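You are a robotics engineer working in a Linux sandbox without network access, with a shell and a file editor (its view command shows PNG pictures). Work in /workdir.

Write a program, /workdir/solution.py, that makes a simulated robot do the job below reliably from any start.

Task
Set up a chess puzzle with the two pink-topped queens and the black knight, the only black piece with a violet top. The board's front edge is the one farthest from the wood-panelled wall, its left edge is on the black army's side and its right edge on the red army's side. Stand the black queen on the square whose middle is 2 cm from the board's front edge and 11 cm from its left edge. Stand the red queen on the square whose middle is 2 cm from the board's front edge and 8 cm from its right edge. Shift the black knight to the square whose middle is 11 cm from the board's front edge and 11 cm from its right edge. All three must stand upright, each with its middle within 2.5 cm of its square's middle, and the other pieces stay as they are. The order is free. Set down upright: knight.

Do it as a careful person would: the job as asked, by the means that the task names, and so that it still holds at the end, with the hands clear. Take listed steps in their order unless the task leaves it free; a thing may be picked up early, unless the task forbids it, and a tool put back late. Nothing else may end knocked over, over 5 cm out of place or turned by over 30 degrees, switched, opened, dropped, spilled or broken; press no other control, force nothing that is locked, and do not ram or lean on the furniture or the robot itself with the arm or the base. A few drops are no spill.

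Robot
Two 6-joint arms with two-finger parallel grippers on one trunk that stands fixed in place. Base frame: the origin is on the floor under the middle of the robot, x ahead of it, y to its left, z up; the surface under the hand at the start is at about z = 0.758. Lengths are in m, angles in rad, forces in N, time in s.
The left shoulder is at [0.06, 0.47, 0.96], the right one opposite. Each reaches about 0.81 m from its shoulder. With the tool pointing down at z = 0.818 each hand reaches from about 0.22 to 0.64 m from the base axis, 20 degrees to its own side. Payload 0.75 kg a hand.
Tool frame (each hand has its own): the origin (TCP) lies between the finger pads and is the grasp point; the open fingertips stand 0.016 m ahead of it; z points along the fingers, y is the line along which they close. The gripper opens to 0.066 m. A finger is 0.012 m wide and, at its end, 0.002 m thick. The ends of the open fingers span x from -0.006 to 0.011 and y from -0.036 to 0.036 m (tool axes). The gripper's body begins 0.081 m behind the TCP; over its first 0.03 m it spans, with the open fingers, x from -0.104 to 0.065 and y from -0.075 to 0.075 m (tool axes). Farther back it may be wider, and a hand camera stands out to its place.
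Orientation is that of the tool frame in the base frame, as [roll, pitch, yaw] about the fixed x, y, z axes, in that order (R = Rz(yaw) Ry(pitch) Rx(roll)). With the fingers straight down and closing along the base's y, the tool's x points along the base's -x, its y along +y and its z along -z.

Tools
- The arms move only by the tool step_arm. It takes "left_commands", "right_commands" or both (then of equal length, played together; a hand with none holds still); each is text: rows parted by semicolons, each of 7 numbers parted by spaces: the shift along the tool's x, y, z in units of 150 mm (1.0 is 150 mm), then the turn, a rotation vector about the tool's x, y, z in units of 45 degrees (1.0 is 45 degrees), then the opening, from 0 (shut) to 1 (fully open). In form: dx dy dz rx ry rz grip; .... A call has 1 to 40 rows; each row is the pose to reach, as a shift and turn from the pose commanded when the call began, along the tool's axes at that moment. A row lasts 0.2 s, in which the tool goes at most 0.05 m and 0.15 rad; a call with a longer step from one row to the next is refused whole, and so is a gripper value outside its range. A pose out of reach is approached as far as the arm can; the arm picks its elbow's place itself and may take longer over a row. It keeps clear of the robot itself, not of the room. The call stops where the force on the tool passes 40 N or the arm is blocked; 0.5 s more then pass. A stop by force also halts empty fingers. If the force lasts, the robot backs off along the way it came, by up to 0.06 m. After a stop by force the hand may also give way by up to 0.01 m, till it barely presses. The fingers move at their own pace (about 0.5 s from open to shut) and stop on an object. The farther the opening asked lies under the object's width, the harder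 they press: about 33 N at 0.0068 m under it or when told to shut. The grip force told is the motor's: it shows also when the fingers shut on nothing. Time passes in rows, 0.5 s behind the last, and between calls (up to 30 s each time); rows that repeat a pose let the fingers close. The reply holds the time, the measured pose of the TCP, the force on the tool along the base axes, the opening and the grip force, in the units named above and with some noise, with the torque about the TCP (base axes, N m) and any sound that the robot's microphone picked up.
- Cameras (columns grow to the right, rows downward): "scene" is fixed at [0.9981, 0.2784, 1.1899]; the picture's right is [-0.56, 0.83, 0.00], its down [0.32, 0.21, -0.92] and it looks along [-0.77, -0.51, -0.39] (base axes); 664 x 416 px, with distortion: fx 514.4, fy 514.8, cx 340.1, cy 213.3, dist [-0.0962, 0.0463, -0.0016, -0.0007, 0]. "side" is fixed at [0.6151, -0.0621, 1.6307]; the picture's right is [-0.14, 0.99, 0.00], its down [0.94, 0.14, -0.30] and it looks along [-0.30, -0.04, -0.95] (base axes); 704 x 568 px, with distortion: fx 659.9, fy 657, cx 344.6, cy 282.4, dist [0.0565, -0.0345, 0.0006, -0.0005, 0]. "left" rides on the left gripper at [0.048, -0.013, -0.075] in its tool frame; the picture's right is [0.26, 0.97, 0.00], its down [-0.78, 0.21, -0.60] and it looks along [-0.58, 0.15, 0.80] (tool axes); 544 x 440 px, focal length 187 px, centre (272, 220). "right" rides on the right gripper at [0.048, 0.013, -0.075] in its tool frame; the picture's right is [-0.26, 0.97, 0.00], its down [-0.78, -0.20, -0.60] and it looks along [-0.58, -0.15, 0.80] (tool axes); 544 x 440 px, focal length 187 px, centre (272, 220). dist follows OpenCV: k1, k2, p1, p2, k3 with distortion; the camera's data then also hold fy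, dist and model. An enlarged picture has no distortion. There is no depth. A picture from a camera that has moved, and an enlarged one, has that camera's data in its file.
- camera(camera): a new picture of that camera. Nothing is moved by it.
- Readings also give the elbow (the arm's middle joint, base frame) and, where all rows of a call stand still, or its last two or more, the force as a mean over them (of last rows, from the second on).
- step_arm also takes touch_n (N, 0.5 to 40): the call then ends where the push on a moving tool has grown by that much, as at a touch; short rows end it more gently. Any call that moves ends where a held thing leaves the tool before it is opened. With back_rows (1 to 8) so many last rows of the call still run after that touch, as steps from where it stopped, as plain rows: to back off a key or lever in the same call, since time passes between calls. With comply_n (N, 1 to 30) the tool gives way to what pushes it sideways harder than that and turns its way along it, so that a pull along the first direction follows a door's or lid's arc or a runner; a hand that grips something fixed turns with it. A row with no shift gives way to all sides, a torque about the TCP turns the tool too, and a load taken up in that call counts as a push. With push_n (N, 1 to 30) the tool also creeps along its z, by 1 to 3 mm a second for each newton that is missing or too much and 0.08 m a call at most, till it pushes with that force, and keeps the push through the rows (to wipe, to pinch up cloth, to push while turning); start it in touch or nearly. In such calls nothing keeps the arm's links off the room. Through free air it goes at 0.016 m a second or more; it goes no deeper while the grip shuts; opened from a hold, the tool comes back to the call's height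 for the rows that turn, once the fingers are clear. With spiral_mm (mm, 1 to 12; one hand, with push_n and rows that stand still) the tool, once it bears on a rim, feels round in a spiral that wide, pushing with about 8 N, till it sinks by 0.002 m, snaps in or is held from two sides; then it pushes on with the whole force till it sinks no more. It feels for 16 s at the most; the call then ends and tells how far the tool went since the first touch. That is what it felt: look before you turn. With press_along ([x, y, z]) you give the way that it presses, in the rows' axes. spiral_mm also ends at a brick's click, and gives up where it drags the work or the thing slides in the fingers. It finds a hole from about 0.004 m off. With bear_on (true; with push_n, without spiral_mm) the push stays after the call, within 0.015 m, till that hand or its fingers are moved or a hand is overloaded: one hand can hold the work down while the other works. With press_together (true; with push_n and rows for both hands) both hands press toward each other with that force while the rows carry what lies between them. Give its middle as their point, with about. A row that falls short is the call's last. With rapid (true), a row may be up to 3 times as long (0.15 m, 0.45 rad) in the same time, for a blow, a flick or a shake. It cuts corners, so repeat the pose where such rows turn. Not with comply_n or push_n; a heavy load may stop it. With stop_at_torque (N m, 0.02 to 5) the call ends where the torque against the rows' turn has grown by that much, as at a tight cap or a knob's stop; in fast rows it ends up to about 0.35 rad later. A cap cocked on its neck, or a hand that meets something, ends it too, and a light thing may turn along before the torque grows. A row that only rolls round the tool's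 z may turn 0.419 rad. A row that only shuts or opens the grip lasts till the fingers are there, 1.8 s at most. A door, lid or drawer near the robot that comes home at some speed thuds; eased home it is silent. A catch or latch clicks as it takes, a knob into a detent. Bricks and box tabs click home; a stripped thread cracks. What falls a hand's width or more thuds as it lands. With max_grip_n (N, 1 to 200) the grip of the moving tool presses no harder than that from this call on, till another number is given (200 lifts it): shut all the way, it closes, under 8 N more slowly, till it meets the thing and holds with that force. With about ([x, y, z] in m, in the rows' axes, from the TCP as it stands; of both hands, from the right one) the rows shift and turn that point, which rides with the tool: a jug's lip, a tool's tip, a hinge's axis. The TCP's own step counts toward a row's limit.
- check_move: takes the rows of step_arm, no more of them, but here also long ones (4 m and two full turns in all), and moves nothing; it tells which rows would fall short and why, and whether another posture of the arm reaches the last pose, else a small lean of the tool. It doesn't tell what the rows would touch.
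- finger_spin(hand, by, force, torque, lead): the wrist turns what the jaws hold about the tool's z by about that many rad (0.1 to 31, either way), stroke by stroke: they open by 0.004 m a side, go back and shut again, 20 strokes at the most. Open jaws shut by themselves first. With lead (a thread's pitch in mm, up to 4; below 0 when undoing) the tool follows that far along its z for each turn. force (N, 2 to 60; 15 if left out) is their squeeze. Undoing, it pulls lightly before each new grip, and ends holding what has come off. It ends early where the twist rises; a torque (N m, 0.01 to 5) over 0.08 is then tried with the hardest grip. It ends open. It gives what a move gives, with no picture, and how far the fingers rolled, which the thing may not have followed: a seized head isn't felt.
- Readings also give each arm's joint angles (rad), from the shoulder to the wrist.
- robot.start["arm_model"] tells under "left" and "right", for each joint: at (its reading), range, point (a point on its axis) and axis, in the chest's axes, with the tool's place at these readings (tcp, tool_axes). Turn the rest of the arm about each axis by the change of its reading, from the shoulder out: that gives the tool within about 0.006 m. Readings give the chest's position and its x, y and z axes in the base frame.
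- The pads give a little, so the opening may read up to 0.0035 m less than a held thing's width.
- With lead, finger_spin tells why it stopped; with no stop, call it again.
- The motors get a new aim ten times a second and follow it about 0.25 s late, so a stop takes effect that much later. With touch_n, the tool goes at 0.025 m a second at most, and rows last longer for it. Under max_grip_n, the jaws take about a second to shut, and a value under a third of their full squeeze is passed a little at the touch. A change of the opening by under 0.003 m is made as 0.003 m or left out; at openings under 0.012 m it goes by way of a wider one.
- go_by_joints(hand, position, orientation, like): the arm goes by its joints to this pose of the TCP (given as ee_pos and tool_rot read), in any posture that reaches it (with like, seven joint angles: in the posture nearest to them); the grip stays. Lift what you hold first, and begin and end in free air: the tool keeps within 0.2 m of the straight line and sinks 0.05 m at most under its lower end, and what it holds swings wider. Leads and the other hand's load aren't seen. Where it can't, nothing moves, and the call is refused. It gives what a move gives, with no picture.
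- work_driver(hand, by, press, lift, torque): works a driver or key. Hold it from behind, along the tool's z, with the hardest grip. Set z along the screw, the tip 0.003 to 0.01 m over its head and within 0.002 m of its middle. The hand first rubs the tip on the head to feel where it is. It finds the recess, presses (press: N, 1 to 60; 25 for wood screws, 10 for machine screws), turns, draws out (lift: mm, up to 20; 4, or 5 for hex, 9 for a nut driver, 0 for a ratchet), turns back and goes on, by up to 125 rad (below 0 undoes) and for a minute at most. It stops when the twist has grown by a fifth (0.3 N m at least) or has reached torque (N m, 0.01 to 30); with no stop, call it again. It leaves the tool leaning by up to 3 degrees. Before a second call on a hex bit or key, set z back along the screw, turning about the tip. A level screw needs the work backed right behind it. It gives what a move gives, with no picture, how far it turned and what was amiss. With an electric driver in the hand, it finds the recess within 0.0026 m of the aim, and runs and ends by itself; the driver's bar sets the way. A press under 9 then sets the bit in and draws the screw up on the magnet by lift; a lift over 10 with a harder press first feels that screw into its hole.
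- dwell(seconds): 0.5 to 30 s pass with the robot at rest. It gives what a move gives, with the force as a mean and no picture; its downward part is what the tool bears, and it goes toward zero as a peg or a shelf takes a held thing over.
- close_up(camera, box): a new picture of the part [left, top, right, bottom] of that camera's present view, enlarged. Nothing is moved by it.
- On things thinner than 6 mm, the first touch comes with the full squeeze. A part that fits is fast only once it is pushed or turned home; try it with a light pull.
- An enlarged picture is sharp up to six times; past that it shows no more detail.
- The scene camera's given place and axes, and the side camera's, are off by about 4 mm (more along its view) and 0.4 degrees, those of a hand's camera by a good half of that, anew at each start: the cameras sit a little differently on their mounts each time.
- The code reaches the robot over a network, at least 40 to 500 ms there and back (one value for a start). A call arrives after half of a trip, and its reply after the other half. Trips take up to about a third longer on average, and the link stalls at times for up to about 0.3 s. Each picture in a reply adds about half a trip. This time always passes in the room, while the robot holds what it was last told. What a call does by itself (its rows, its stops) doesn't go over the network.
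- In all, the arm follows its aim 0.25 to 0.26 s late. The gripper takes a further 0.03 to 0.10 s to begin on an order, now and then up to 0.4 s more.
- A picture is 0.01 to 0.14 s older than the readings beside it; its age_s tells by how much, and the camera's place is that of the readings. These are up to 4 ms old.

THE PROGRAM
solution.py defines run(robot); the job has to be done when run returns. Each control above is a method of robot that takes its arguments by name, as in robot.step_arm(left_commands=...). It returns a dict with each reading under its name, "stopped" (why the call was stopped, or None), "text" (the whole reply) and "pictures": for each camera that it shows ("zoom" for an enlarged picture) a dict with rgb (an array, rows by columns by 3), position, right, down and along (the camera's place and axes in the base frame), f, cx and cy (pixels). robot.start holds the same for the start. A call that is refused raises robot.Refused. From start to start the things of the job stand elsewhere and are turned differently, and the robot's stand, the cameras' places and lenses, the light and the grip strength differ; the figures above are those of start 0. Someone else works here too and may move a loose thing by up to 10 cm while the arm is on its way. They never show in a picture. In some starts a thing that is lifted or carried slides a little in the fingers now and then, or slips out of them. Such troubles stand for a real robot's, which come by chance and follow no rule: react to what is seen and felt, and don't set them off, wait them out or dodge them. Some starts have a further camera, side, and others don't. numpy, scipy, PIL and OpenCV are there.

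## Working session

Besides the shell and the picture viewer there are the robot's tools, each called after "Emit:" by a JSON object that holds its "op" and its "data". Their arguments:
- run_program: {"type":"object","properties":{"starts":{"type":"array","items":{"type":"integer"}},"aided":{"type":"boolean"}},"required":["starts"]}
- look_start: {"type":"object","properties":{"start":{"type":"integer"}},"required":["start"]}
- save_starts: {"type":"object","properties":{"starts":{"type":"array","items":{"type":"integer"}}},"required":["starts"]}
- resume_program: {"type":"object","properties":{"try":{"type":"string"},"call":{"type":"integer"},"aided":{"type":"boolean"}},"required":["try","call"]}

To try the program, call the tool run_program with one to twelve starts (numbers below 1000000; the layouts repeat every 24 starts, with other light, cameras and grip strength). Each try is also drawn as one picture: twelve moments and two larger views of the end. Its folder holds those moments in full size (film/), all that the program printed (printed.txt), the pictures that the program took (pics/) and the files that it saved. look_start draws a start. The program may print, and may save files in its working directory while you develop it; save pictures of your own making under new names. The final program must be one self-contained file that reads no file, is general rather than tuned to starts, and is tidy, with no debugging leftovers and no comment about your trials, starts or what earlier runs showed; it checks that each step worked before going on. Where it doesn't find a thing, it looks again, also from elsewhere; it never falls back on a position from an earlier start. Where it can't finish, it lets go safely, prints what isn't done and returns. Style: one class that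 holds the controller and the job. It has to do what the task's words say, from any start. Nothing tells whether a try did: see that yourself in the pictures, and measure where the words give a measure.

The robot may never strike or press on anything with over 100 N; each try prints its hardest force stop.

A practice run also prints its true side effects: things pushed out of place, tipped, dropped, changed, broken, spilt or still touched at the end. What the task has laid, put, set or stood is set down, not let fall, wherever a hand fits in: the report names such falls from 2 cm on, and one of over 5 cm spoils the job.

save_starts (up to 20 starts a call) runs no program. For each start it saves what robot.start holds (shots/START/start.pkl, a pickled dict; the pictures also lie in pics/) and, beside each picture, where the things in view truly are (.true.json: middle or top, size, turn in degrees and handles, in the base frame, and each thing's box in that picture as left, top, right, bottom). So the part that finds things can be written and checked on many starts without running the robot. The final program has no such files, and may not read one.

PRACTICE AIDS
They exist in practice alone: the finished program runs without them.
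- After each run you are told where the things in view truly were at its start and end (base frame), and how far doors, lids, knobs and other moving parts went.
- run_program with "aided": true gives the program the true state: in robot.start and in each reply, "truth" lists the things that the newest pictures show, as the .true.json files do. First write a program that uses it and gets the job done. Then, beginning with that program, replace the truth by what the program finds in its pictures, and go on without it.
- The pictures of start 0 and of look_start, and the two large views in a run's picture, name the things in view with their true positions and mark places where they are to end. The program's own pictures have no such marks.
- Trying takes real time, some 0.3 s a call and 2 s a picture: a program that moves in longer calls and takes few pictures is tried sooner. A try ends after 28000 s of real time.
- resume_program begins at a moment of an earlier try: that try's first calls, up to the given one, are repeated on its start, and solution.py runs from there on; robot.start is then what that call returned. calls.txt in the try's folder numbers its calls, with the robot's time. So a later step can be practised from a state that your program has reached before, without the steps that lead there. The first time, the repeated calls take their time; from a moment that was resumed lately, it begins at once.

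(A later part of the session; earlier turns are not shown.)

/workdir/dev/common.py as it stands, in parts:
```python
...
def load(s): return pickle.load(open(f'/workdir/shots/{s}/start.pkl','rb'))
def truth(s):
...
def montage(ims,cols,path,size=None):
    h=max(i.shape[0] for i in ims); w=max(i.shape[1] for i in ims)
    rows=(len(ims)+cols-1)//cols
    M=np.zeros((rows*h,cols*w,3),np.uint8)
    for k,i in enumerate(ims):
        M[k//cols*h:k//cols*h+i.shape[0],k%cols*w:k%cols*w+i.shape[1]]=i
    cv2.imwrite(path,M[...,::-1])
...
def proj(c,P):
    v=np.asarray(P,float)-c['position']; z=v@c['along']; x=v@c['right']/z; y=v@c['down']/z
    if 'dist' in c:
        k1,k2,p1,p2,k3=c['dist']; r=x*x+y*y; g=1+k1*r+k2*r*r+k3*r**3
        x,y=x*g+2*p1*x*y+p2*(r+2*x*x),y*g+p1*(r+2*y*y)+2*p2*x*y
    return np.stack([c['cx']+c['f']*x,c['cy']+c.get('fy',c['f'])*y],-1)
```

```bash
cd /workdir; python3 -c "import matplotlib; print(matplotlib.__version__)"; cat > dev/kin.py <<'E'
import numpy as np, cv2
from scipy.spatial.transform import Rotation as Rot
J=[0,1,3,4,5,6]
def exp(w): return cv2.Rodrigues(np.asarray(w,float))[0]
def log(R): return Rot.from_matrix(R).as_rotvec()
class Arm:
    def __init__(s,start,h):
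        m=start['arm_model'][h]; s.at=np.array(m['at'])[J]; c=np.array(start['chest position'])
        s.pt=np.array(m['point'])[J]+c; s.ax=np.array(m['axis'])[J]; s.ax/=np.linalg.norm(s.ax,axis=1)[:,None]
        s.tcp=np.array(m['tcp'])+c; s.R=Rot.from_matrix(np.array(m['tool_axes']).T).as_matrix(); s.rng=np.array(m['range'])[J]
    def fk(s,q,jac=False):
        R=np.eye(3); t=np.zeros(3); A=[];P=[]
        for i in range(6):
            A.append(R@s.ax[i]); P.append(R@s.pt[i]+t)
            E=exp(s.ax[i]*(q[i]-s.at[i])); t=t+R@(s.pt[i]-E@s.pt[i]); R=R@E
        p=R@s.tcp+t; R=R@s.R
        if not jac: return p,R
        A=np.array(A);P=np.array(P)
        return p,R,np.vstack([np.cross(A,p-P).T,A.T]),A,P
    def ik(s,p,R,q):
        q=np.array(q,float)
        for _ in range(60):
            p0,R0,Jc,_,_=s.fk(q,True); e=np.r_[p-p0,log(R@R0.T)]
            if np.abs(e).max()<1e-7: break
            d=np.linalg.solve(Jc.T@Jc+1e-6*np.eye(6),Jc.T@e); q+=d*min(1,0.2/np.abs(d).max())
        return q
E
python3 - <<'E'
import sys; sys.path.insert(0,'dev')
from common import *; from kin import *
np.set_printoptions(precision=1,formatter={'float':lambda x:'%6.1f'%x})
L=pickle.load(open('runs/004_start5/log.pkl','rb'))
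A=Arm(L[0][1],'right'); prev=None
for tag,r,(p,R) in L:
    q=np.array(r['right_joint angles'])[J]
    pf,Rf,Jc,_,_=A.fk(q,True); pm=np.array(r['right_ee_pos']); Rm=Rot.from_euler('xyz',r['right_tool_rot']).as_matrix()
    qc=A.ik(p,R,q)
    tau=Jc.T@np.r_[r['right_force'],r['right_moment']]
    if prev is not None and 'dwell' not in tag: print('dcmd',(qc-prev)*1000,'q-qc',(q-qc)*1000,'tau',tau[:3],tau[4:5]*10, np.abs(pf-pm).max().round(4))
    prev=qc
E
```

```text
dcmd [ 492.6  752.2 -1196.8    2.4  435.0  493.8] q-qc [-493.7 -752.7 1200.0   -1.7 -436.1 -495.5] tau [  -0.1   -0.0    0.6] [   3.0] 0.0009
dcmd [-731.5 -135.2  365.7   -1.8 -231.0 -1254.8] q-qc [   2.8  -19.4   31.3    2.1  -14.2    1.3] tau [   0.0    3.0    6.4] [  50.2] 0.0004
dcmd [   0.0    0.0   -0.0   -0.0    0.0    0.0] q-qc [   0.8  -12.4   19.3    3.1  -11.2    0.3] tau [   0.8    3.1    5.9] [  44.7] 0.0002
dcmd [  -0.0    0.0   -0.0    0.0    0.0   -0.0] q-qc [   0.8  -12.4   17.3    3.1   -9.2    0.3] tau [  -0.3    2.5    5.4] [  42.4] 0.0002
dcmd [ -17.8 -147.3  326.2   34.6 -614.0  -29.9] q-qc [   1.7   38.8  -11.9    3.5   16.9   -3.8] tau [   0.6   -0.9   -6.4] [ -49.0] 0.0006
dcmd [   0.0    0.0    0.0    0.0    0.0    0.0] q-qc [  -0.3   33.8   -4.9    7.5    7.9   -6.8] tau [   0.4   -0.0   -4.5] [ -36.4] 0.0005
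dcmd [  -0.0    0.0   -0.0   -0.0    0.0    0.0] q-qc [  -0.3   31.8   -3.9    7.5    7.9   -6.8] tau [   0.5   -0.4   -4.1] [ -31.6] 0.0005
dcmd [  38.4  286.1 -497.2  -17.5  123.0   47.2] q-qc [  -3.7  -11.2   20.3   11.0   -7.1   -7.1] tau [   0.2    3.9    6.5] [  54.5] 0.0006
dcmd [  -0.0    0.0   -0.0   -0.0    0.0    0.0] q-qc [  -3.7   -6.2    8.3   11.0   -3.1   -7.1] tau [  -0.3    2.4    4.8] [  43.0] 0.0005
dcmd [   0.0    0.0   -0.0   -0.0    0.0   -0.0] q-qc [  -3.7   -6.2    6.3   11.0   -3.1   -7.1] tau [  -0.1    2.1    4.3] [  38.5] 0.0006
dcmd [  -6.4 -212.0  393.1    5.9 -180.9  -11.6] q-qc [   0.7   39.8  -14.8    8.2    7.8   -2.5] tau [  -0.1   -1.6   -6.4] [ -48.3] 0.0005
dcmd [   0.0    1.0    5.0    0.1   -5.9   -0.2] q-qc [  -1.3   35.9   -3.8    8.1    5.8   -4.3] tau [  -0.3   -1.0   -6.4] [ -50.0] 0.001
dcmd [   0.0    1.0    4.9    0.1   -5.9   -0.2] q-qc [  -1.3   34.9   -6.7    8.0    5.7   -4.1] tau [   0.2   -1.0   -5.8] [ -44.3] 0.0009
dcmd [   0.0    1.1    4.8    0.1   -5.9   -0.2] q-qc [  -1.3   33.8   -6.5    7.9    4.5   -4.0] tau [   0.4   -1.6   -6.1] [ -43.8] 0.0008
dcmd [   0.0    1.1    4.7    0.1   -5.8   -0.2] q-qc [  -1.3   30.7   -6.2    7.8    5.4   -3.8] tau [  -0.0   -1.4   -6.0] [ -44.1] 0.0011
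dcmd [   0.0    1.1    4.7    0.1   -5.8   -0.2] q-qc [  -1.3   29.6   -1.9    9.7    4.2   -3.6] tau [  -0.0   -1.5   -6.1] [ -44.2] 0.0004
dcmd [   0.0    1.2    4.6    0.1   -5.8   -0.2] q-qc [  -1.3   28.4   -4.5    9.5    4.9   -3.4] tau [  -0.1   -1.6   -5.8] [ -41.0] 0.0004
dcmd [   0.0    1.2    4.5    0.1   -5.7   -0.2] q-qc [  -1.3   27.1   -8.0    9.4    7.7   -3.3] tau [   0.1   -1.7   -5.4] [ -37.5] 0.0006
dcmd [   0.0    1.3    4.4    0.1   -5.7   -0.2] q-qc [  -1.3   23.9   -5.4    9.3    6.4   -4.1] tau [   0.5   -0.1   -3.5] [ -27.2] 0.0007
dcmd [   0.0    1.3    4.3    0.1   -5.7   -0.2] q-qc [  -1.3   22.5   -7.7    9.2    6.1   -3.9] tau [   0.8   -1.7   -5.3] [ -36.4] 0.0005
dcmd [   0.0    1.4    4.3    0.1   -5.6   -0.2] q-qc [  -1.3   21.2   -8.0    9.1    6.7   -3.8] tau [   0.4   -0.8   -4.3] [ -31.0] 0.0005
dcmd [  -0.0   -1.4   -4.3   -0.1    5.6    0.2] q-qc [  -1.3   22.5   -0.7    9.2   -0.9   -3.9] tau [  -0.3    1.5   -0.1] [  -7.5] 0.0003
dcmd [  -0.0   -1.3   -4.3   -0.1    5.7    0.2] q-qc [  -1.3   23.9    3.6    9.3   -0.6   -4.1] tau [   0.6    3.4    2.9] [  10.1] 0.0005
dcmd [  -0.0   -1.3   -4.4   -0.1    5.7    0.2] q-qc [  -1.3   25.1    6.0    9.4   -5.3   -4.3] tau [   0.6    2.7    0.9] [  -3.9] 0.0004
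dcmd [  -0.0   -1.2   -4.5   -0.1    5.7    0.2] q-qc [  -1.3   26.4    7.5    9.5   -2.1   -4.4] tau [  -0.3    4.5    4.3] [  17.5] 0.0005
dcmd [  -0.0   -1.2   -4.6   -0.1    5.8    0.2] q-qc [  -1.3   26.6   12.1    9.7   -3.8   -4.6] tau [   0.1    4.7    4.0] [  14.4] 0.0005
dcmd [  -0.0   -1.1   -4.7   -0.1    5.8    0.2] q-qc [  -1.3   27.7    5.8    9.8   -1.6   -4.8] tau [   0.6    4.6    4.1] [  16.1] 0.0002
dcmd [  -0.0   -1.1   -4.7   -0.1    5.8    0.2] q-qc [  -1.3   28.8    9.5    9.9   -1.5   -5.0] tau [   0.2    4.8    4.0] [  14.1] 0.0007
dcmd [  -0.0   -1.1   -4.8   -0.1    5.9    0.2] q-qc [  -1.3   29.9   12.3   10.0   -4.3   -5.1] tau [   0.8    4.9    3.8] [  12.1] 0.0007
dcmd [   0.0    5.7   23.3    0.5  -29.0   -0.9] q-qc [  -1.3   22.1   -4.0    9.4    3.7   -4.3] tau [   0.0   -1.7   -5.4] [ -37.0] 0.0002
dcmd [   0.0    6.9   21.3    0.5  -28.2   -0.9] q-qc [  -1.3   15.3   -6.3    8.9    7.9   -3.4] tau [  -0.2   -2.0   -4.1] [ -24.4] 0.0002
dcmd [   0.0    7.9   19.5    0.6  -27.4   -0.9] q-qc [  -1.3    7.3   -4.8    8.3    5.3   -2.5] tau [  -0.0   -2.8   -4.2] [ -22.4] 0.0001
dcmd [  -0.0  -20.5  -64.1   -1.6   84.6    2.6] q-qc [  -1.3   27.9    8.3   10.0   -4.3   -7.1] tau [  -0.2    5.0    4.3] [  16.0] 0.0002
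dcmd [   0.0   20.5   64.1    1.6  -84.6   -2.6] q-qc [  -1.3    7.3   -9.8    8.3    7.3   -4.5] tau [  -0.2   -3.1   -4.0] [ -19.9] 0.0006
dcmd [  -0.0  -20.5  -64.1   -1.6   84.6    2.6] q-qc [  -1.3   27.9   12.3   10.0   -4.3   -7.1] tau [   0.1    4.3    3.7] [  13.4] 0.0012
dcmd [  -0.1   10.3  -18.5   -0.1    8.2    0.1] q-qc [  -1.2   15.6   14.8   10.0   -5.6   -7.2] tau [   0.6    4.0    4.5] [  22.2] 0.0002
dcmd [  -0.1   10.5  -18.9   -0.1    8.5    0.1] q-qc [  -1.1    5.1   14.8   10.1   -5.0   -7.4] tau [  -0.0    3.7    5.4] [  31.3] 0.0003
dcmd [  -0.1   10.7  -19.4   -0.1    8.7    0.1] q-qc [  -1.0   -5.6   11.2   10.2   -3.7   -7.5] tau [   0.1    2.7    6.2] [  42.9] 0.0004
dcmd [  -0.1   11.0  -19.9   -0.1    9.0    0.1] q-qc [  -0.9   -7.6   12.1   10.3   -3.7   -7.6] tau [   0.2    2.4    6.4] [  46.6] 0.0006
dcmd [  -0.1   11.2  -20.5   -0.1    9.2    0.1] q-qc [  -0.8   -8.8   13.6   10.4   -5.9   -7.8] tau [   0.6    2.8    6.7] [  47.9] 0.0004
dcmd [   0.1  -11.2   20.5    0.1   -9.2   -0.1] q-qc [  -0.9    2.4   -4.9   10.3    3.3   -7.6] tau [  -0.3   -3.0   -3.6] [ -18.7] 0.0004
dcmd [   0.1  -11.0   19.9    0.1   -9.0   -0.1] q-qc [  -1.0   13.4   -3.8   10.2    3.3   -7.5] tau [   0.1   -2.0   -4.4] [ -29.6] 0.0002
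dcmd [   0.1  -10.7   19.4    0.1   -8.7   -0.1] q-qc [  -1.1   24.1   -6.2   10.1    5.0   -7.4] tau [  -0.1   -2.1   -5.6] [ -39.1] 0.0001
dcmd [   0.1  -10.5   18.9    0.1   -8.5   -0.1] q-qc [  -1.2   34.6   -8.2   10.0    4.4   -7.2] tau [  -0.6   -1.1   -6.1] [ -46.9] 0.0005
dcmd [   0.1  -10.3   18.5    0.1   -8.2   -0.1] q-qc [  -1.3   37.9   -8.7   10.0    5.7   -7.1] tau [  -0.4   -1.1   -6.4] [ -49.2] 0.0006
dcmd [   4.2    0.3   -0.5   -2.6    0.1    5.2] q-qc [  -3.5   36.6   -1.2   12.5    0.6   -9.3] tau [  -0.5   -0.6   -6.3] [ -49.9] 0.0006
dcmd [   4.2    0.3   -0.5   -2.6    0.2    5.2] q-qc [  -4.6   34.3    1.3   12.1    0.4   -8.4] tau [  -0.0    0.6   -3.9] [ -35.2] 0.0003
dcmd [   4.2    0.3   -0.6   -2.6    0.2    5.1] q-qc [  -6.8   34.0    1.9   12.7    0.2  -10.6] tau [  -0.2    0.5   -3.8] [ -34.1] 0.0009
dcmd [   4.2    0.4   -0.7   -2.6    0.2    5.1] q-qc [  -6.0   33.6    2.6   11.3   -0.0   -8.7] tau [  -0.7    0.5   -3.6] [ -32.4] 0.0009
dcmd [  -4.2   -0.4    0.7    2.6   -0.2   -5.1] q-qc [  -1.8   34.0    1.9    8.7    0.2   -3.6] tau [   0.5    1.4   -2.5] [ -26.8] 0.001
dcmd [  -4.2   -0.3    0.6    2.6   -0.2   -5.1] q-qc [  -0.6   32.3    1.3    8.1    0.4   -1.4] tau [   0.1    0.3   -3.7] [ -31.6] 0.0006
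dcmd [  -4.2   -0.3    0.5    2.6   -0.2   -5.2] q-qc [  -0.5   32.6    0.8    9.5    0.6   -2.3] tau [   0.7    1.3   -2.4] [ -25.2] 0.0007
dcmd [  -4.2   -0.3    0.5    2.6   -0.1   -5.2] q-qc [   0.7   32.9    0.3    8.0    0.7   -2.1] tau [   0.4    1.7   -1.8] [ -21.7] 0.0006
dcmd [  -0.9  114.8 -209.9   -0.9   95.1    1.5] q-qc [   1.6   -9.9   16.3    8.8   -6.5   -5.6] tau [   0.8    3.7    7.2] [  53.6] 0.0003
dcmd [   0.9 -114.8  209.9    0.9  -95.1   -1.5] q-qc [  -1.3   37.9   -8.7    8.0    5.7   -4.1] tau [   0.2   -1.7   -6.7] [ -49.2] 0.0007
dcmd [  -0.9  114.8 -209.9   -0.9   95.1    1.5] q-qc [  -0.4   -8.9    9.3    8.8   -3.5   -5.6] tau [   0.6    3.2    6.8] [  52.5] 0.001
dcmd [   0.9 -114.8  209.9    0.9  -95.1   -1.5] q-qc [  -1.3   37.9   -8.7    8.0    5.7   -4.1] tau [   0.1   -0.2   -6.0] [ -49.5] 0.0006
dcmd [   4.5 -326.3  552.3    2.0 -226.1   -1.4] q-qc [  -5.8   29.1   -6.0   12.0    3.7   -9.7] tau [  -0.2    0.6   -4.5] [ -28.4] 0.0006
dcmd [  -4.5  326.3 -552.3   -2.0  226.1    1.4] q-qc [  -1.3   -9.1   10.3   12.0   -2.3  -11.1] tau [   0.7    2.9    6.9] [  46.5] 0.0007
dcmd [ 202.3   -0.3    0.5 -124.5    7.7  248.9] q-qc [  -4.5   -4.8    6.8    8.5   -2.0   -8.0] tau [  -0.9    2.8    6.5] [  43.5] 0.0002
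dcmd [-202.3    0.3   -0.5  124.5   -7.7 -248.9] q-qc [  -1.3   -4.1    8.3    8.0   -2.3   -4.1] tau [   0.2    2.3    5.4] [  35.7] 0.0011
dcmd [   4.5 -326.3  552.3    2.0 -226.1   -1.4] q-qc [  -3.8   33.1  -10.0   12.0    3.7   -7.7] tau [  -0.1   -0.4   -5.1] [ -30.6] 0.0004
dcmd [  -4.5  326.3 -552.3   -2.0  226.1    1.4] q-qc [  -1.3  -14.1   21.3   14.0   -7.3   -9.1] tau [   0.4    2.5    5.9] [  39.6] 0.0003
dcmd [ 202.3   -0.3    0.5 -124.5    7.7  248.9] q-qc [  -4.5   -4.8    7.8    8.5   -5.0   -8.0] tau [  -0.2    2.3    6.1] [  42.0] 0.0006
dcmd [-202.3    0.3   -0.5  124.5   -7.7 -248.9] q-qc [   0.7   -4.1    3.3    7.0    0.7   -0.1] tau [   0.6    3.0    6.9] [  45.9] 0.0002
dcmd [ 103.9 -199.2  332.1  -69.3 -131.8  135.8] q-qc [  -2.2   49.1   -2.7   -0.8    1.5    2.1] tau [   0.3    0.0   -5.2] [ -35.1] 0.0003
dcmd [   0.0    0.0    0.0    0.0    0.0    0.0] q-qc [  -2.2   44.1    6.3   -2.8   -1.5    4.1] tau [  -0.3    0.1   -5.0] [ -33.6] 0.0005Traceback (most recent call last):
  File "<string>", line 1, in <module>
    import matplotlib; print(matplotlib.__version__)
    ^^^^^^^^^^^^^^^^^
ModuleNotFoundError: No module named 'matplotlib'
```

```bash
cd /workdir; python3 - <<'E'
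import sys; sys.path.insert(0,'dev')
from common import *
import collections
S=collections.defaultdict(list)
for s in range(40):
    d=load(s); T=truth(s)
    for cam in ['scene','side']:
        c=d['pictures'][cam]; hsv=cv2.cvtColor(cv2.blur(c['rgb'],(3,1)).astype(np.float32)/255,cv2.COLOR_RGB2HSV)
        bg=cv2.blur(c['rgb'],(3,3))
        for t in T:
            if cam not in t['cams'] or 'board' in t['name']: continue
            P=t['top'] if 'top' in t else t['centre'][:2]+[t['foot_top_z'][1]]
            x,y=proj(c,P).astype(int)
            if 0<=y<hsv.shape[0] and 0<=x<hsv.shape[1] and cam=='side':
                S[t['name']].append(hsv[y,x]*[1,100,100])
for k,v in S.items():
    v=np.array(v); print(k,len(v)); print(np.percentile(v,[3,10,25,50,75,90,97],axis=0).T.round())
ims=[]
for s in range(40):
    d=load(s); T=truth(s); c=d['pictures']['scene']
    P=[t for t in T if t['name']=='chess square h4'][0]['top']
    x,y=proj(c,P).astype(int); im=np.pad(c['rgb'],((200,200),(200,200),(0,0)))[y+200-80:y+200+80,x+200-180:x+200+170].copy()
    cv2.putText(im,str(s),(2,14),0,0.5,(255,255,255)); ims.append(im)
montage(ims,5,'view/a.png')
montage([cv2.resize(load(s)['pictures']['right']['rgb'][40:330,100:500],None,fx=0.7,fy=0.7,interpolation=cv2.INTER_AREA) for s in range(36)],6,'view/b.png')
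E
```

```text
chess knight 98
[[236. 239. 240. 240. 241. 242. 244.]
 [ 22.  69.  72.  73.  74.  75.  76.]
 [ 30.  66.  73.  79.  83.  90.  93.]]
chess square e5 40
[[ 2.  3.  3.  4.  4.  5.  5.]
 [57. 60. 61. 63. 64. 65. 65.]
 [49. 53. 55. 60. 62. 65. 67.]]
chess queen 80
[[306. 314. 318. 321. 323. 326. 331.]
 [ 37.  40.  43.  45.  48.  49.  50.]
 [ 67.  72.  80.  88.  95. 100. 100.]]
chess square h4 40
[[ 3.  3.  4.  5.  5.  6.  6.]
 [57. 59. 62. 63. 65. 66. 67.]
 [51. 53. 57. 61. 63. 66. 67.]]
chess square h6 40
[[ 2.  3.  4.  4.  5.  5.  6.]
 [57. 59. 60. 63. 64. 66. 66.]
 [47. 51. 53. 57. 61. 62. 65.]]
chess rook 48
[[205. 206. 208. 208. 209. 209. 210.]
 [ 81.  84.  87.  90.  93.  95.  97.]
 [ 79.  88.  91.  96. 100. 100. 100.]]
chess pawn 156
[[142. 146. 147. 148. 149. 149. 150.]
 [ 70.  89.  92.  94.  97.  98.  99.]
 [ 59.  65.  68.  74.  78.  83.  85.]]
chess bishop 76
[[ 55.  56.  56.  57.  59.  60. 228.]
 [  7.  79.  88.  96. 100. 100. 100.]
 [ 24.  83.  88.  94. 100. 100. 100.]]
chess king 40
[[342. 345. 346. 346. 347. 348. 348.]
 [ 20.  78.  82.  83.  84.  84.  85.]
 [ 32.  71.  80.  85.  91.  95.  98.]]
```

View /workdir/view/a.png

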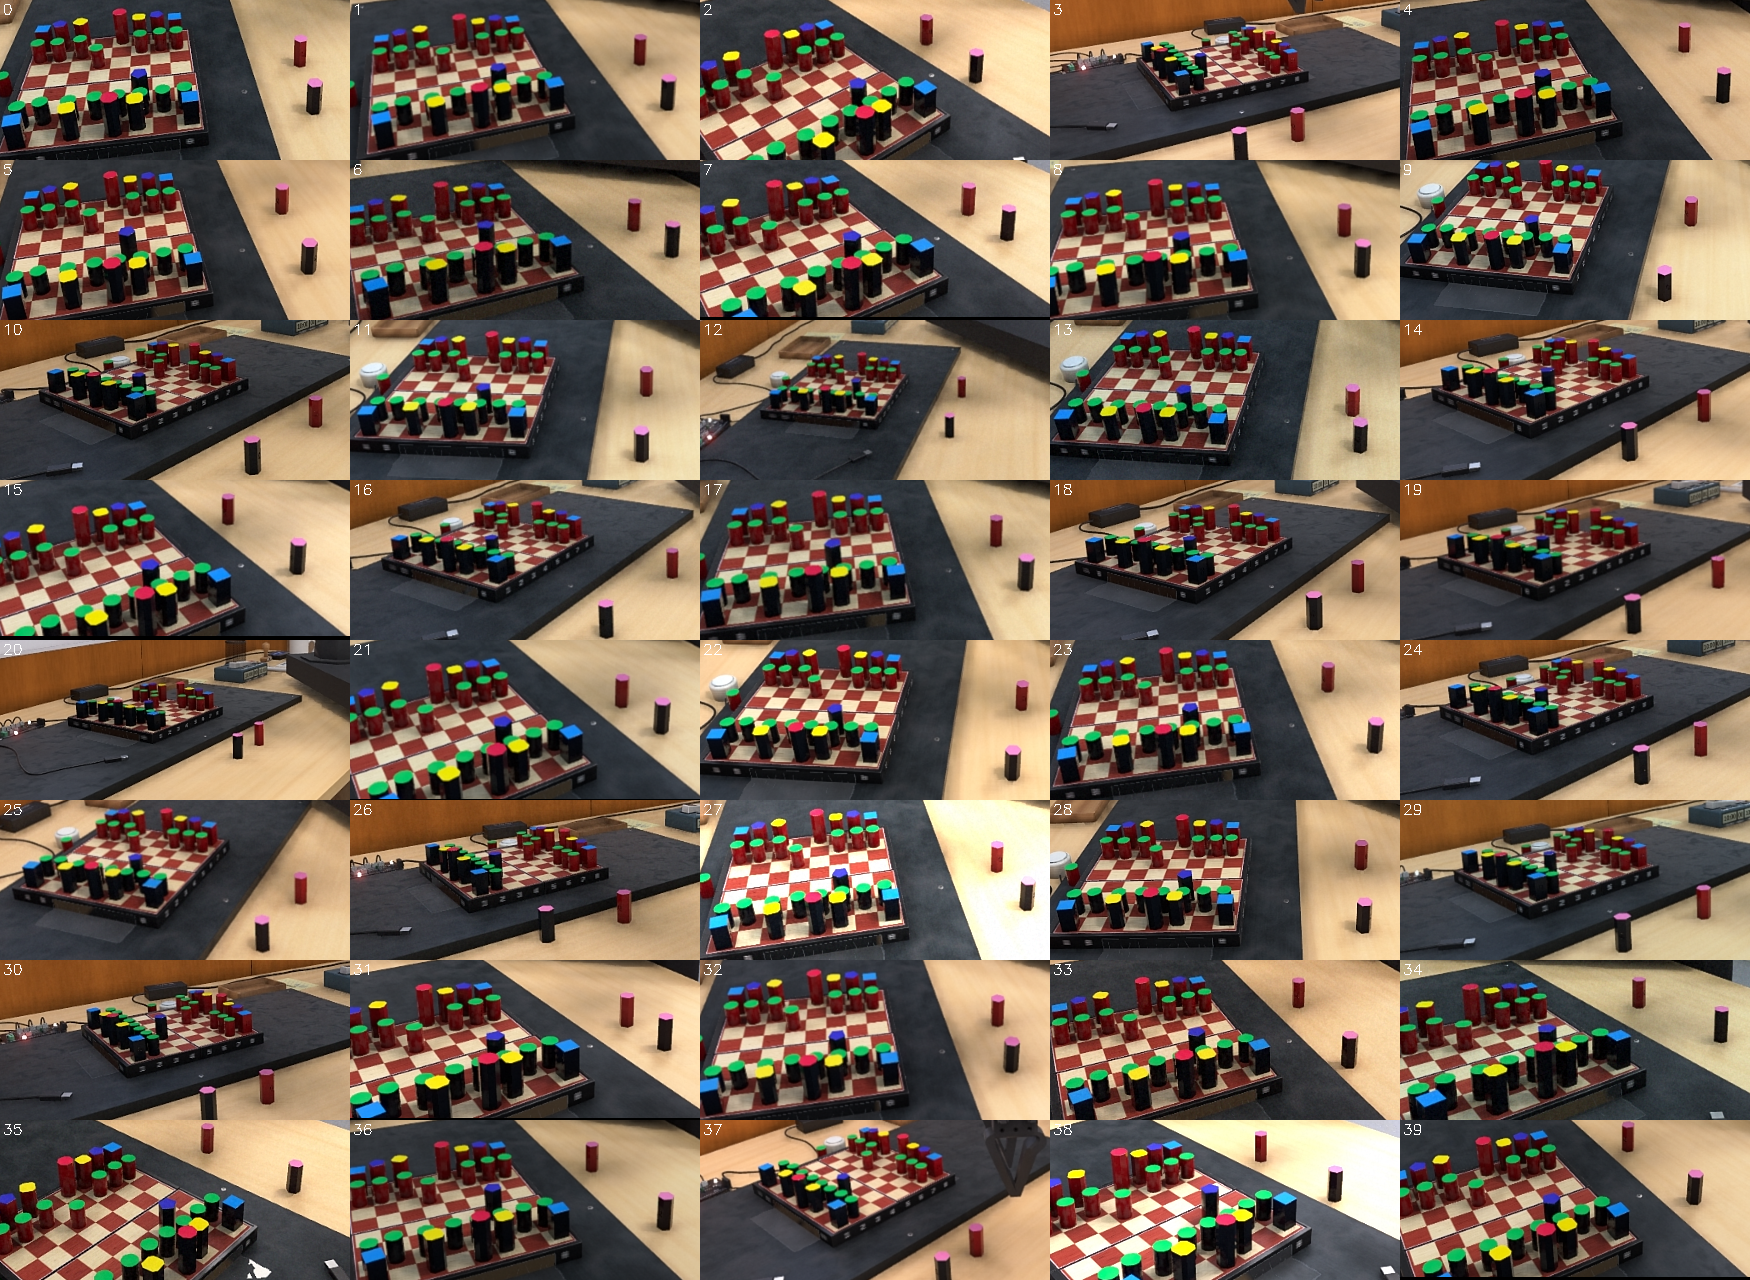

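```bash
cd /workdir; cat > dev/reg.py <<'E'
import numpy as np, cv2
from kin import exp, log
from scipy.optimize import least_squares
from scipy.spatial.transform import Rotation as Rot
SQ=0.028; SEAM=0.0017
HALF={-1:(0.02819,-0.0018),1:(0.02796,0.0)}
def view(c):
    R=Rot.from_matrix(np.array([c['right'],c['down'],c['along']]).T).as_matrix()
    K=np.array([[c['f'],0,c['cx']-.5],[0,c.get('fy',c['f']),c['cy']-.5],[0,0,1]])
    im=c['rgb']
    if 'dist' in c: im=cv2.undistort(im,K,np.array(c['dist'],float))
    return dict(R=R,p=np.array(c['position'],float),K=K,im=im.astype(np.float32))
def project(v,P,R=None,p=None):
    R=v['R'] if R is None else R; p=v['p'] if p is None else p
    X=(P-p)@R; z=np.maximum(X[...,2:],1e-4)
    return X[...,:2]/z*[v['K'][0,0],v['K'][1,1]]+v['K'][:2,2]
def sample(im,uv):
    sh=uv.shape[:-1]; u=np.clip(uv,-1e4,1e4).reshape(-1,sh[-1],2).astype(np.float32)
    o=cv2.remap(im,u[...,0],u[...,1],cv2.INTER_LINEAR)
    return o.reshape(*sh,*im.shape[2:])
def squares():
    out=[]
    for r in range(8):
        sg=-1 if r<4 else 1; pv,ov=HALF[sg]
        for f in range(8):
            out.append(((r-3.5)*SQ+sg*SEAM,(f-3.5)*pv+ov,(r+f)%2==0,r,pv))
    return out
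def edges():
    P=[];N=[]
    for u,v,light,r,pv in squares():
        if not light: continue
        for n in [(1,0),(-1,0),(0,1),(0,-1)]:
            if (r==3 and n==(-1,0)) or (r==4 and n==(1,0)): continue
            for t in (-.3,-.1,.1,.3):
                P.append([u-n[0]*SQ/2+n[1]*t*SQ,v-n[1]*pv/2+n[0]*t*SQ,0]); N.append([*n,0])
    return np.array(P),np.array(N,float)
EP,EN=edges()
def measure(v,P,N,reach):
    t=np.linspace(-reach,reach,41)
    uv=project(v,P[:,None]+N[:,None]*t[None,:,None])
    col=sample(v['im'],uv)
    g=cv2.GaussianBlur(col[...,1],(0,1),1.2)
    d=g[:,2:]-g[:,:-2]; k=np.clip(d.argmax(1),1,37); i=np.arange(len(P))
    a,b,c=d[i,k-1],d[i,k],d[i,k+1]
    s=k+1+np.clip(0.5*(a-c)/np.minimum(a-2*b+c,-1e-6),-1,1)
    off=(s-20)/20*reach; Q=P+N*off[:,None]
    q=project(v,Q)
    li=sample(v['im'],project(v,Q+N*0.004)); dk=sample(v['im'],project(v,Q-N*0.004))
    ok=(li[:,1]>0.8*li[:,0])&(li[:,1]<1.15*li[:,0])&(li[:,2]>0.55*li[:,0])&(dk[:,1]<0.65*dk[:,0])&(dk[:,1]>0.22*dk[:,0])&(dk[:,0]>0.45*li[:,0])&(li[:,0]>50)&(k>1)&(k<37)
    return q,ok
def register(v,o,B,verbose=False):
    S=np.array([s[:3] for s in squares()],float)
    D=np.array([[a,b] for a in(-.007,.007) for b in (-.007,.007)])
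    C=(S[:,None,:2]+D).reshape(-1,2); sg=np.repeat(S[:,2]*2-1,4)
    C=o+C@B[:,:2].T
    im=v['im']; r,g,b=im[...,0]+1,im[...,1]+1,im[...,2]+1
    feat=((g>0.85*r)&(g<1.1*r)&(b>0.65*r)&(r>80)).astype(np.float32)-((g<0.6*r)&(r>50)&(b>0.7*g))
    a=np.radians(np.arange(-9,9.1,1.5)); W=np.array(np.meshgrid(a,a,a)).reshape(3,-1).T
    Rs=Rot.from_rotvec(W).as_matrix()@v['R']
    sc=(sample(feat,project(v,C,R=Rs))*sg).sum(1)
    R0,p0=v['R'],v['p']; v=dict(v,R=Rs[sc.argmax()])
    P=o+EP@B.T; N=EN@B.T; T=np.cross(N,[0,0,1])
    for reach in (0.011,0.008,0.005,0.003,0.003):
        q,ok=measure(v,P,N,reach)
        if ok.sum()<15: return None
        tt=project(v,P+T*1e-3)-project(v,P); n=tt[:,::-1]*[1,-1]; n/=np.linalg.norm(n,axis=1)[:,None]+1e-12
        def res(x):
            return ((project(v,P[ok],exp(x[3:])@v['R'],v['p']+x[:3])-q[ok])*n[ok]).sum(1)
        s=least_squares(res,np.zeros(6),loss='cauchy',f_scale=reach*150,x_scale=0.01)
        v=dict(v,R=exp(s.x[3:])@v['R'],p=v['p']+s.x[:3])
    v['n']=ok.sum(); v['rms']=np.median(np.abs(s.fun)); v['obs']=(np.nonzero(ok)[0],q[ok],n[ok]); v['sd']=np.sqrt(np.diag(np.linalg.inv(s.jac.T@s.jac)))*0.3
    return v
E
python3 - <<'E'
import sys; sys.path.insert(0,'dev')
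from common import *; from kin import *; from reg import *
np.set_printoptions(precision=1,formatter={'float':lambda x:'%6.1f'%x})
L=pickle.load(open('runs/003_start5/log.pkl','rb'))
B=exp([0,0,np.radians(-135)]); o=np.array([0.672,-0.178,0.778])
for k,r in L:
    if k=='move': last=r
    if k in('cam','camzoom','board_scene','board_side'):
        v=view(list(r['pictures'].values())[0]); w=register(v,o,B)
        if w is None: print(k,None); continue
        E=w['R']@v['R'].T
        if 'board' in k: print(k,(w['p']-v['p'])*1000,np.degrees(log(E)),w['n'],w['rms']); continue
        p=np.array(last['right_ee_pos']); R=Rot.from_euler('xyz',last['right_tool_rot']).as_matrix()
        pt=w['p']+E@(p-v['p'])
        print('%8s'%k,p*1000,'cam',(w['p']-v['p'])*1000,'tcp',(pt-p)*1000,'rot',np.degrees(log(E)),'tool',np.degrees(R.T@log(E)),w['n'],'%.2f'%w['rms'],w['sd'][:3]*1000)
E
```

```text
board_scene [   0.7   -1.9    0.4] [  -0.2   -0.1   -0.1] 204 0.1610754782996657
board_side [  -6.0    0.5   -2.3] [   0.0   -0.3    0.2] 273 0.137100718428958
     cam [ 549.9 -220.7  921.3] cam [  -0.4   -2.5   -0.5] tcp [  -0.8   -2.8   -0.8] rot [   0.6    0.5   -1.3] tool [  -0.8    0.2    1.3] 170 0.18 [   0.4    0.7    0.6]
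 camzoom [ 549.9 -220.7  921.3] cam [  -0.0   -3.1   -0.7] tcp [  -0.5   -3.2   -1.0] rot [   0.7    0.6   -1.2] tool [  -0.9    0.2    1.2] 176 0.16 [   0.2    0.3    0.3]
     cam [ 600.3 -199.8  919.8] cam [   0.2   -3.4   -0.9] tcp [   0.0   -3.9   -1.3] rot [   1.0    0.7   -1.2] tool [  -0.7    0.1    1.5] 228 0.18 [   0.3    0.3    0.3]
 camzoom [ 600.3 -199.8  919.8] cam [   0.3   -3.1   -0.8] tcp [   0.1   -3.7   -1.3] rot [   0.9    0.7   -1.2] tool [  -0.7    0.2    1.6] 209 0.19 [   0.2    0.2    0.2]
     cam [ 650.4 -149.8  919.1] cam [   0.8   -4.0   -1.5] tcp [   0.9   -4.7   -1.9] rot [   1.2    0.8   -1.0] tool [  -0.6    0.1    1.7] 162 0.15 [   0.3    0.4    0.2]
 camzoom [ 650.4 -149.8  919.1] cam [   0.8   -3.9   -1.2] tcp [   0.9   -4.6   -1.7] rot [   1.1    0.8   -1.1] tool [  -0.5    0.1    1.7] 74 0.18 [   0.3    0.6    0.3]
     cam [ 649.9 -149.8  878.7] cam [   0.9   -3.5   -1.1] tcp [   1.4   -4.3   -1.2] rot [   1.0    0.8   -1.1] tool [  -0.4   -0.1    1.7] 164 0.17 [   0.2    0.3    0.2]
 camzoom [ 649.9 -149.8  878.7] cam [   0.9   -4.1   -1.5] tcp [   1.4   -4.7   -1.4] rot [   1.2    0.8   -1.1] tool [  -0.5   -0.3    1.7] 92 0.14 [   0.2    0.3    0.2]
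     cam [ 671.7 -128.8  868.4] cam [   1.2   -4.3   -1.0] tcp [   1.3   -4.8   -1.3] rot [   1.2    0.9   -0.9] tool [  -0.7    0.0    1.6] 129 0.17 [   0.2    0.3    0.2]
 camzoom [ 671.7 -128.8  868.4] cam [   1.2   -4.1   -0.9] tcp [   1.3   -4.7   -1.3] rot [   1.1    0.9   -1.0] tool [  -0.6    0.1    1.6] 65 0.17 [   0.2    0.3    0.2]
     cam [ 597.9 -100.0  878.9] cam [   1.1   -3.8   -1.4] tcp [   1.3   -4.8   -1.9] rot [   1.0    0.9   -1.3] tool [  -0.4    0.2    1.8] 187 0.17 [   0.1    0.2    0.2]
 camzoom [ 597.9 -100.0  878.9] cam [   1.2   -4.1   -2.1] tcp [   1.5   -5.0   -2.4] rot [   1.1    0.8   -1.3] tool [  -0.4   -0.0    1.8] 82 0.15 [   0.2    0.4    0.3]
cam None
camzoom None
     cam [ 419.2  -50.3  860.7] cam [   1.1   -3.7   -0.9] tcp [   0.9   -4.4   -1.4] rot [   0.5    0.9   -1.4] tool [  -0.8    0.3    1.6] 69 0.16 [   0.7    0.8    1.3]
camzoom None
     cam [ 419.7  -49.6  877.9] cam [   0.4   -2.6   -0.2] tcp [  -1.2   -2.8   -1.0] rot [   0.5    0.8   -1.3] tool [  -0.3    0.9    1.3] 183 0.16 [   0.4    0.6    0.6]
 camzoom [ 419.7  -49.6  877.9] cam [   0.8   -2.4   -0.3] tcp [  -0.9   -2.6   -1.1] rot [   0.5    0.8   -1.4] tool [  -0.2    0.9    1.4] 75 0.16 [   0.5    1.1    0.8]
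```

```bash
cd /workdir; cat dev/kin.py > solution.py; cat >> solution.py <<'E'
import pickle
np.set_printoptions(precision=1,suppress=True,linewidth=190,formatter={'float':lambda x:'%6.1f'%x})
def frame(heading,tilt):
    return exp([0,0,heading])@exp([0,-tilt,0])@np.diag([-1.,1,-1])
class C:
    def __init__(s,robot):
        s.r=robot; s.log=[]; s.arms={h:Arm(robot.start,h) for h in('left','right')}
        s.take(robot.start)
        for a in s.arms.values():
            a.cmd=(a.p,a.Rm); a.qc=a.q.copy()
            a.up=np.array([-.002,0.006,-.004,-.002,-.004,-.003]); a.dn=np.array([.002,.04,.012,.002,.004,.003])
    def take(s,r):
        s.last=r
        for h,a in s.arms.items():
            a.p=np.array(r[h+'_ee_pos']); a.Rm=Rot.from_euler('xyz',r[h+'_tool_rot']).as_matrix()
            q=np.array(r[h+'_joint angles'])[J]; p,R,Jc,_,_=a.fk(q,True); w=np.array([6,6,6,1.5,1.5,1.5]); A=Jc*w[:,None]
            a.q=q+np.linalg.solve(A.T@A+np.eye(6),A.T@(w*np.r_[a.p-p,log(a.Rm@R.T)]))
    def anchor(s,h):
        a=s.arms[h]; p=a.p+[0,0,0.03]; R=a.Rm
        s.take(s.r.go_by_joints(hand=h,position=list(p),orientation=list(Rot.from_matrix(R).as_euler('xyz')),like=s.last[h+'_joint angles']))
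        a.cmd=(p,R); a.qc=a.ik(p,R,a.q); print('anchor',(a.q-a.qc)*1000)
    def move(s,p,R,g=1,h='right',step=0.02,**k):
        a=s.arms[h]; p=np.array(p); d=p-a.p; w=log(R@a.Rm.T)
        n=int(max(1,np.ceil(np.linalg.norm(d)/step),np.ceil(np.linalg.norm(w)/0.08)))
        q=a.q; ref=a.q.copy(); lag=a.q-a.qc; rows=[]; p0,R0=a.cmd; dr=np.zeros(6); q0=a.q.copy(); turn=a.q.copy()
        for i in range(1,n+1):
            qn=a.ik(a.p+d*i/n,exp(w*i/n)@a.Rm,q); mv=qn-ref; m=np.abs(mv)>0.001
            turn=np.where(m&(np.sign(mv)!=dr),ref,turn)
            dr=np.where(m,np.sign(mv),dr); ref=np.where(m,qn,ref)
            lag=np.where(m,np.where(mv>0,np.minimum(a.up,lag) if n<3 else a.up,np.maximum(a.dn,lag) if n<3 else a.dn),lag)
            if i==1: rows.append(q-lag)
            q=qn; rows.append(q-lag)
        txt=[]
        for qc in rows:
            pc,Rc=a.fk(qc); txt.append(' '.join('%.6f'%v for v in [*(R0.T@(pc-p0)/0.15),*(log(R0.T@Rc)/(np.pi/4)),g]))
        s.take(s.r.step_arm(**{h+'_commands':';'.join(txt)},**k))
        a.cmd=(pc,Rc); a.qc=qc
        e=a.q-qc; sl=(a.q-turn)*dr>0.004
        a.up=np.where(sl&(dr>0),e,a.up); a.dn=np.where(sl&(dr<0),e,a.dn)
        print(h[0],p*1000,'err',(a.p-p)*1000,'dir',(dr*sl).astype(int),'lag',e*1000,s.last['stopped'])
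        s.log.append(('move',h,s.last,a.q.copy(),qc,dr*sl,a.q-turn,p))
    def shot(s,tag):
        o=s.r.camera(camera='right'); s.log.append((tag,o['pictures']['right'],s.last,s.arms['right'].q.copy()))
def run(robot):
    c=C(robot); c.log.append(('start',robot.start))
    T={t['name']:t for t in robot.start['truth']}; e5=np.array(T['chess square e5']['top']); o=e5+[0.021,0,0]
    c.anchor('left'); c.move([0.3,0.3,1.05],frame(0,0),h='left'); c.anchor('right')
    rng=np.random.default_rng(1); sh=np.array([0.06,-0.47,0.96]); n=0
    while n<22:
        p=np.r_[o[:2]+rng.uniform([-0.28,-0.12],[0.03,0.25]),rng.uniform(0.89,0.97)]
        az=np.arctan2(*(p-sh)[1::-1]); to=np.arctan2(*(o+[.05,.05,0]-p)[1::-1])
        hd=np.clip(to+rng.uniform(-.5,.5),az-1.3,az+0.6); R=frame(hd,rng.uniform(0,0.65))
        if not 0.42<np.linalg.norm(p-0.2*R[:,2]-sh)<0.595: continue
        n+=1
        c.move(p,R); c.move(p,R); c.shot('cam')
        if n%4==0:
            for d in ([0,0,-.02],[0,0,.02],[-.01,-.005,0],[.003,0,-.003]): p=p+d; c.move(p,R,step=0.005)
            c.shot('cam')
    p=[0.4,-0.03,0.88]; R=frame(0.8,-0.1); c.move([0.4,-0.03,0.93],R);c.move(p,R)
    for g in (1,0.6,0.3,0):
        c.move(p,R,g); c.move(p,R,g); c.shot('fing')
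        z=robot.close_up(camera='right',box=[170,130,370,292]); c.log.append(('fingzoom',z['pictures']['zoom'],c.last))
    pickle.dump(c.log,open('log.pkl','wb'))
E
```

```text
(no output)
```

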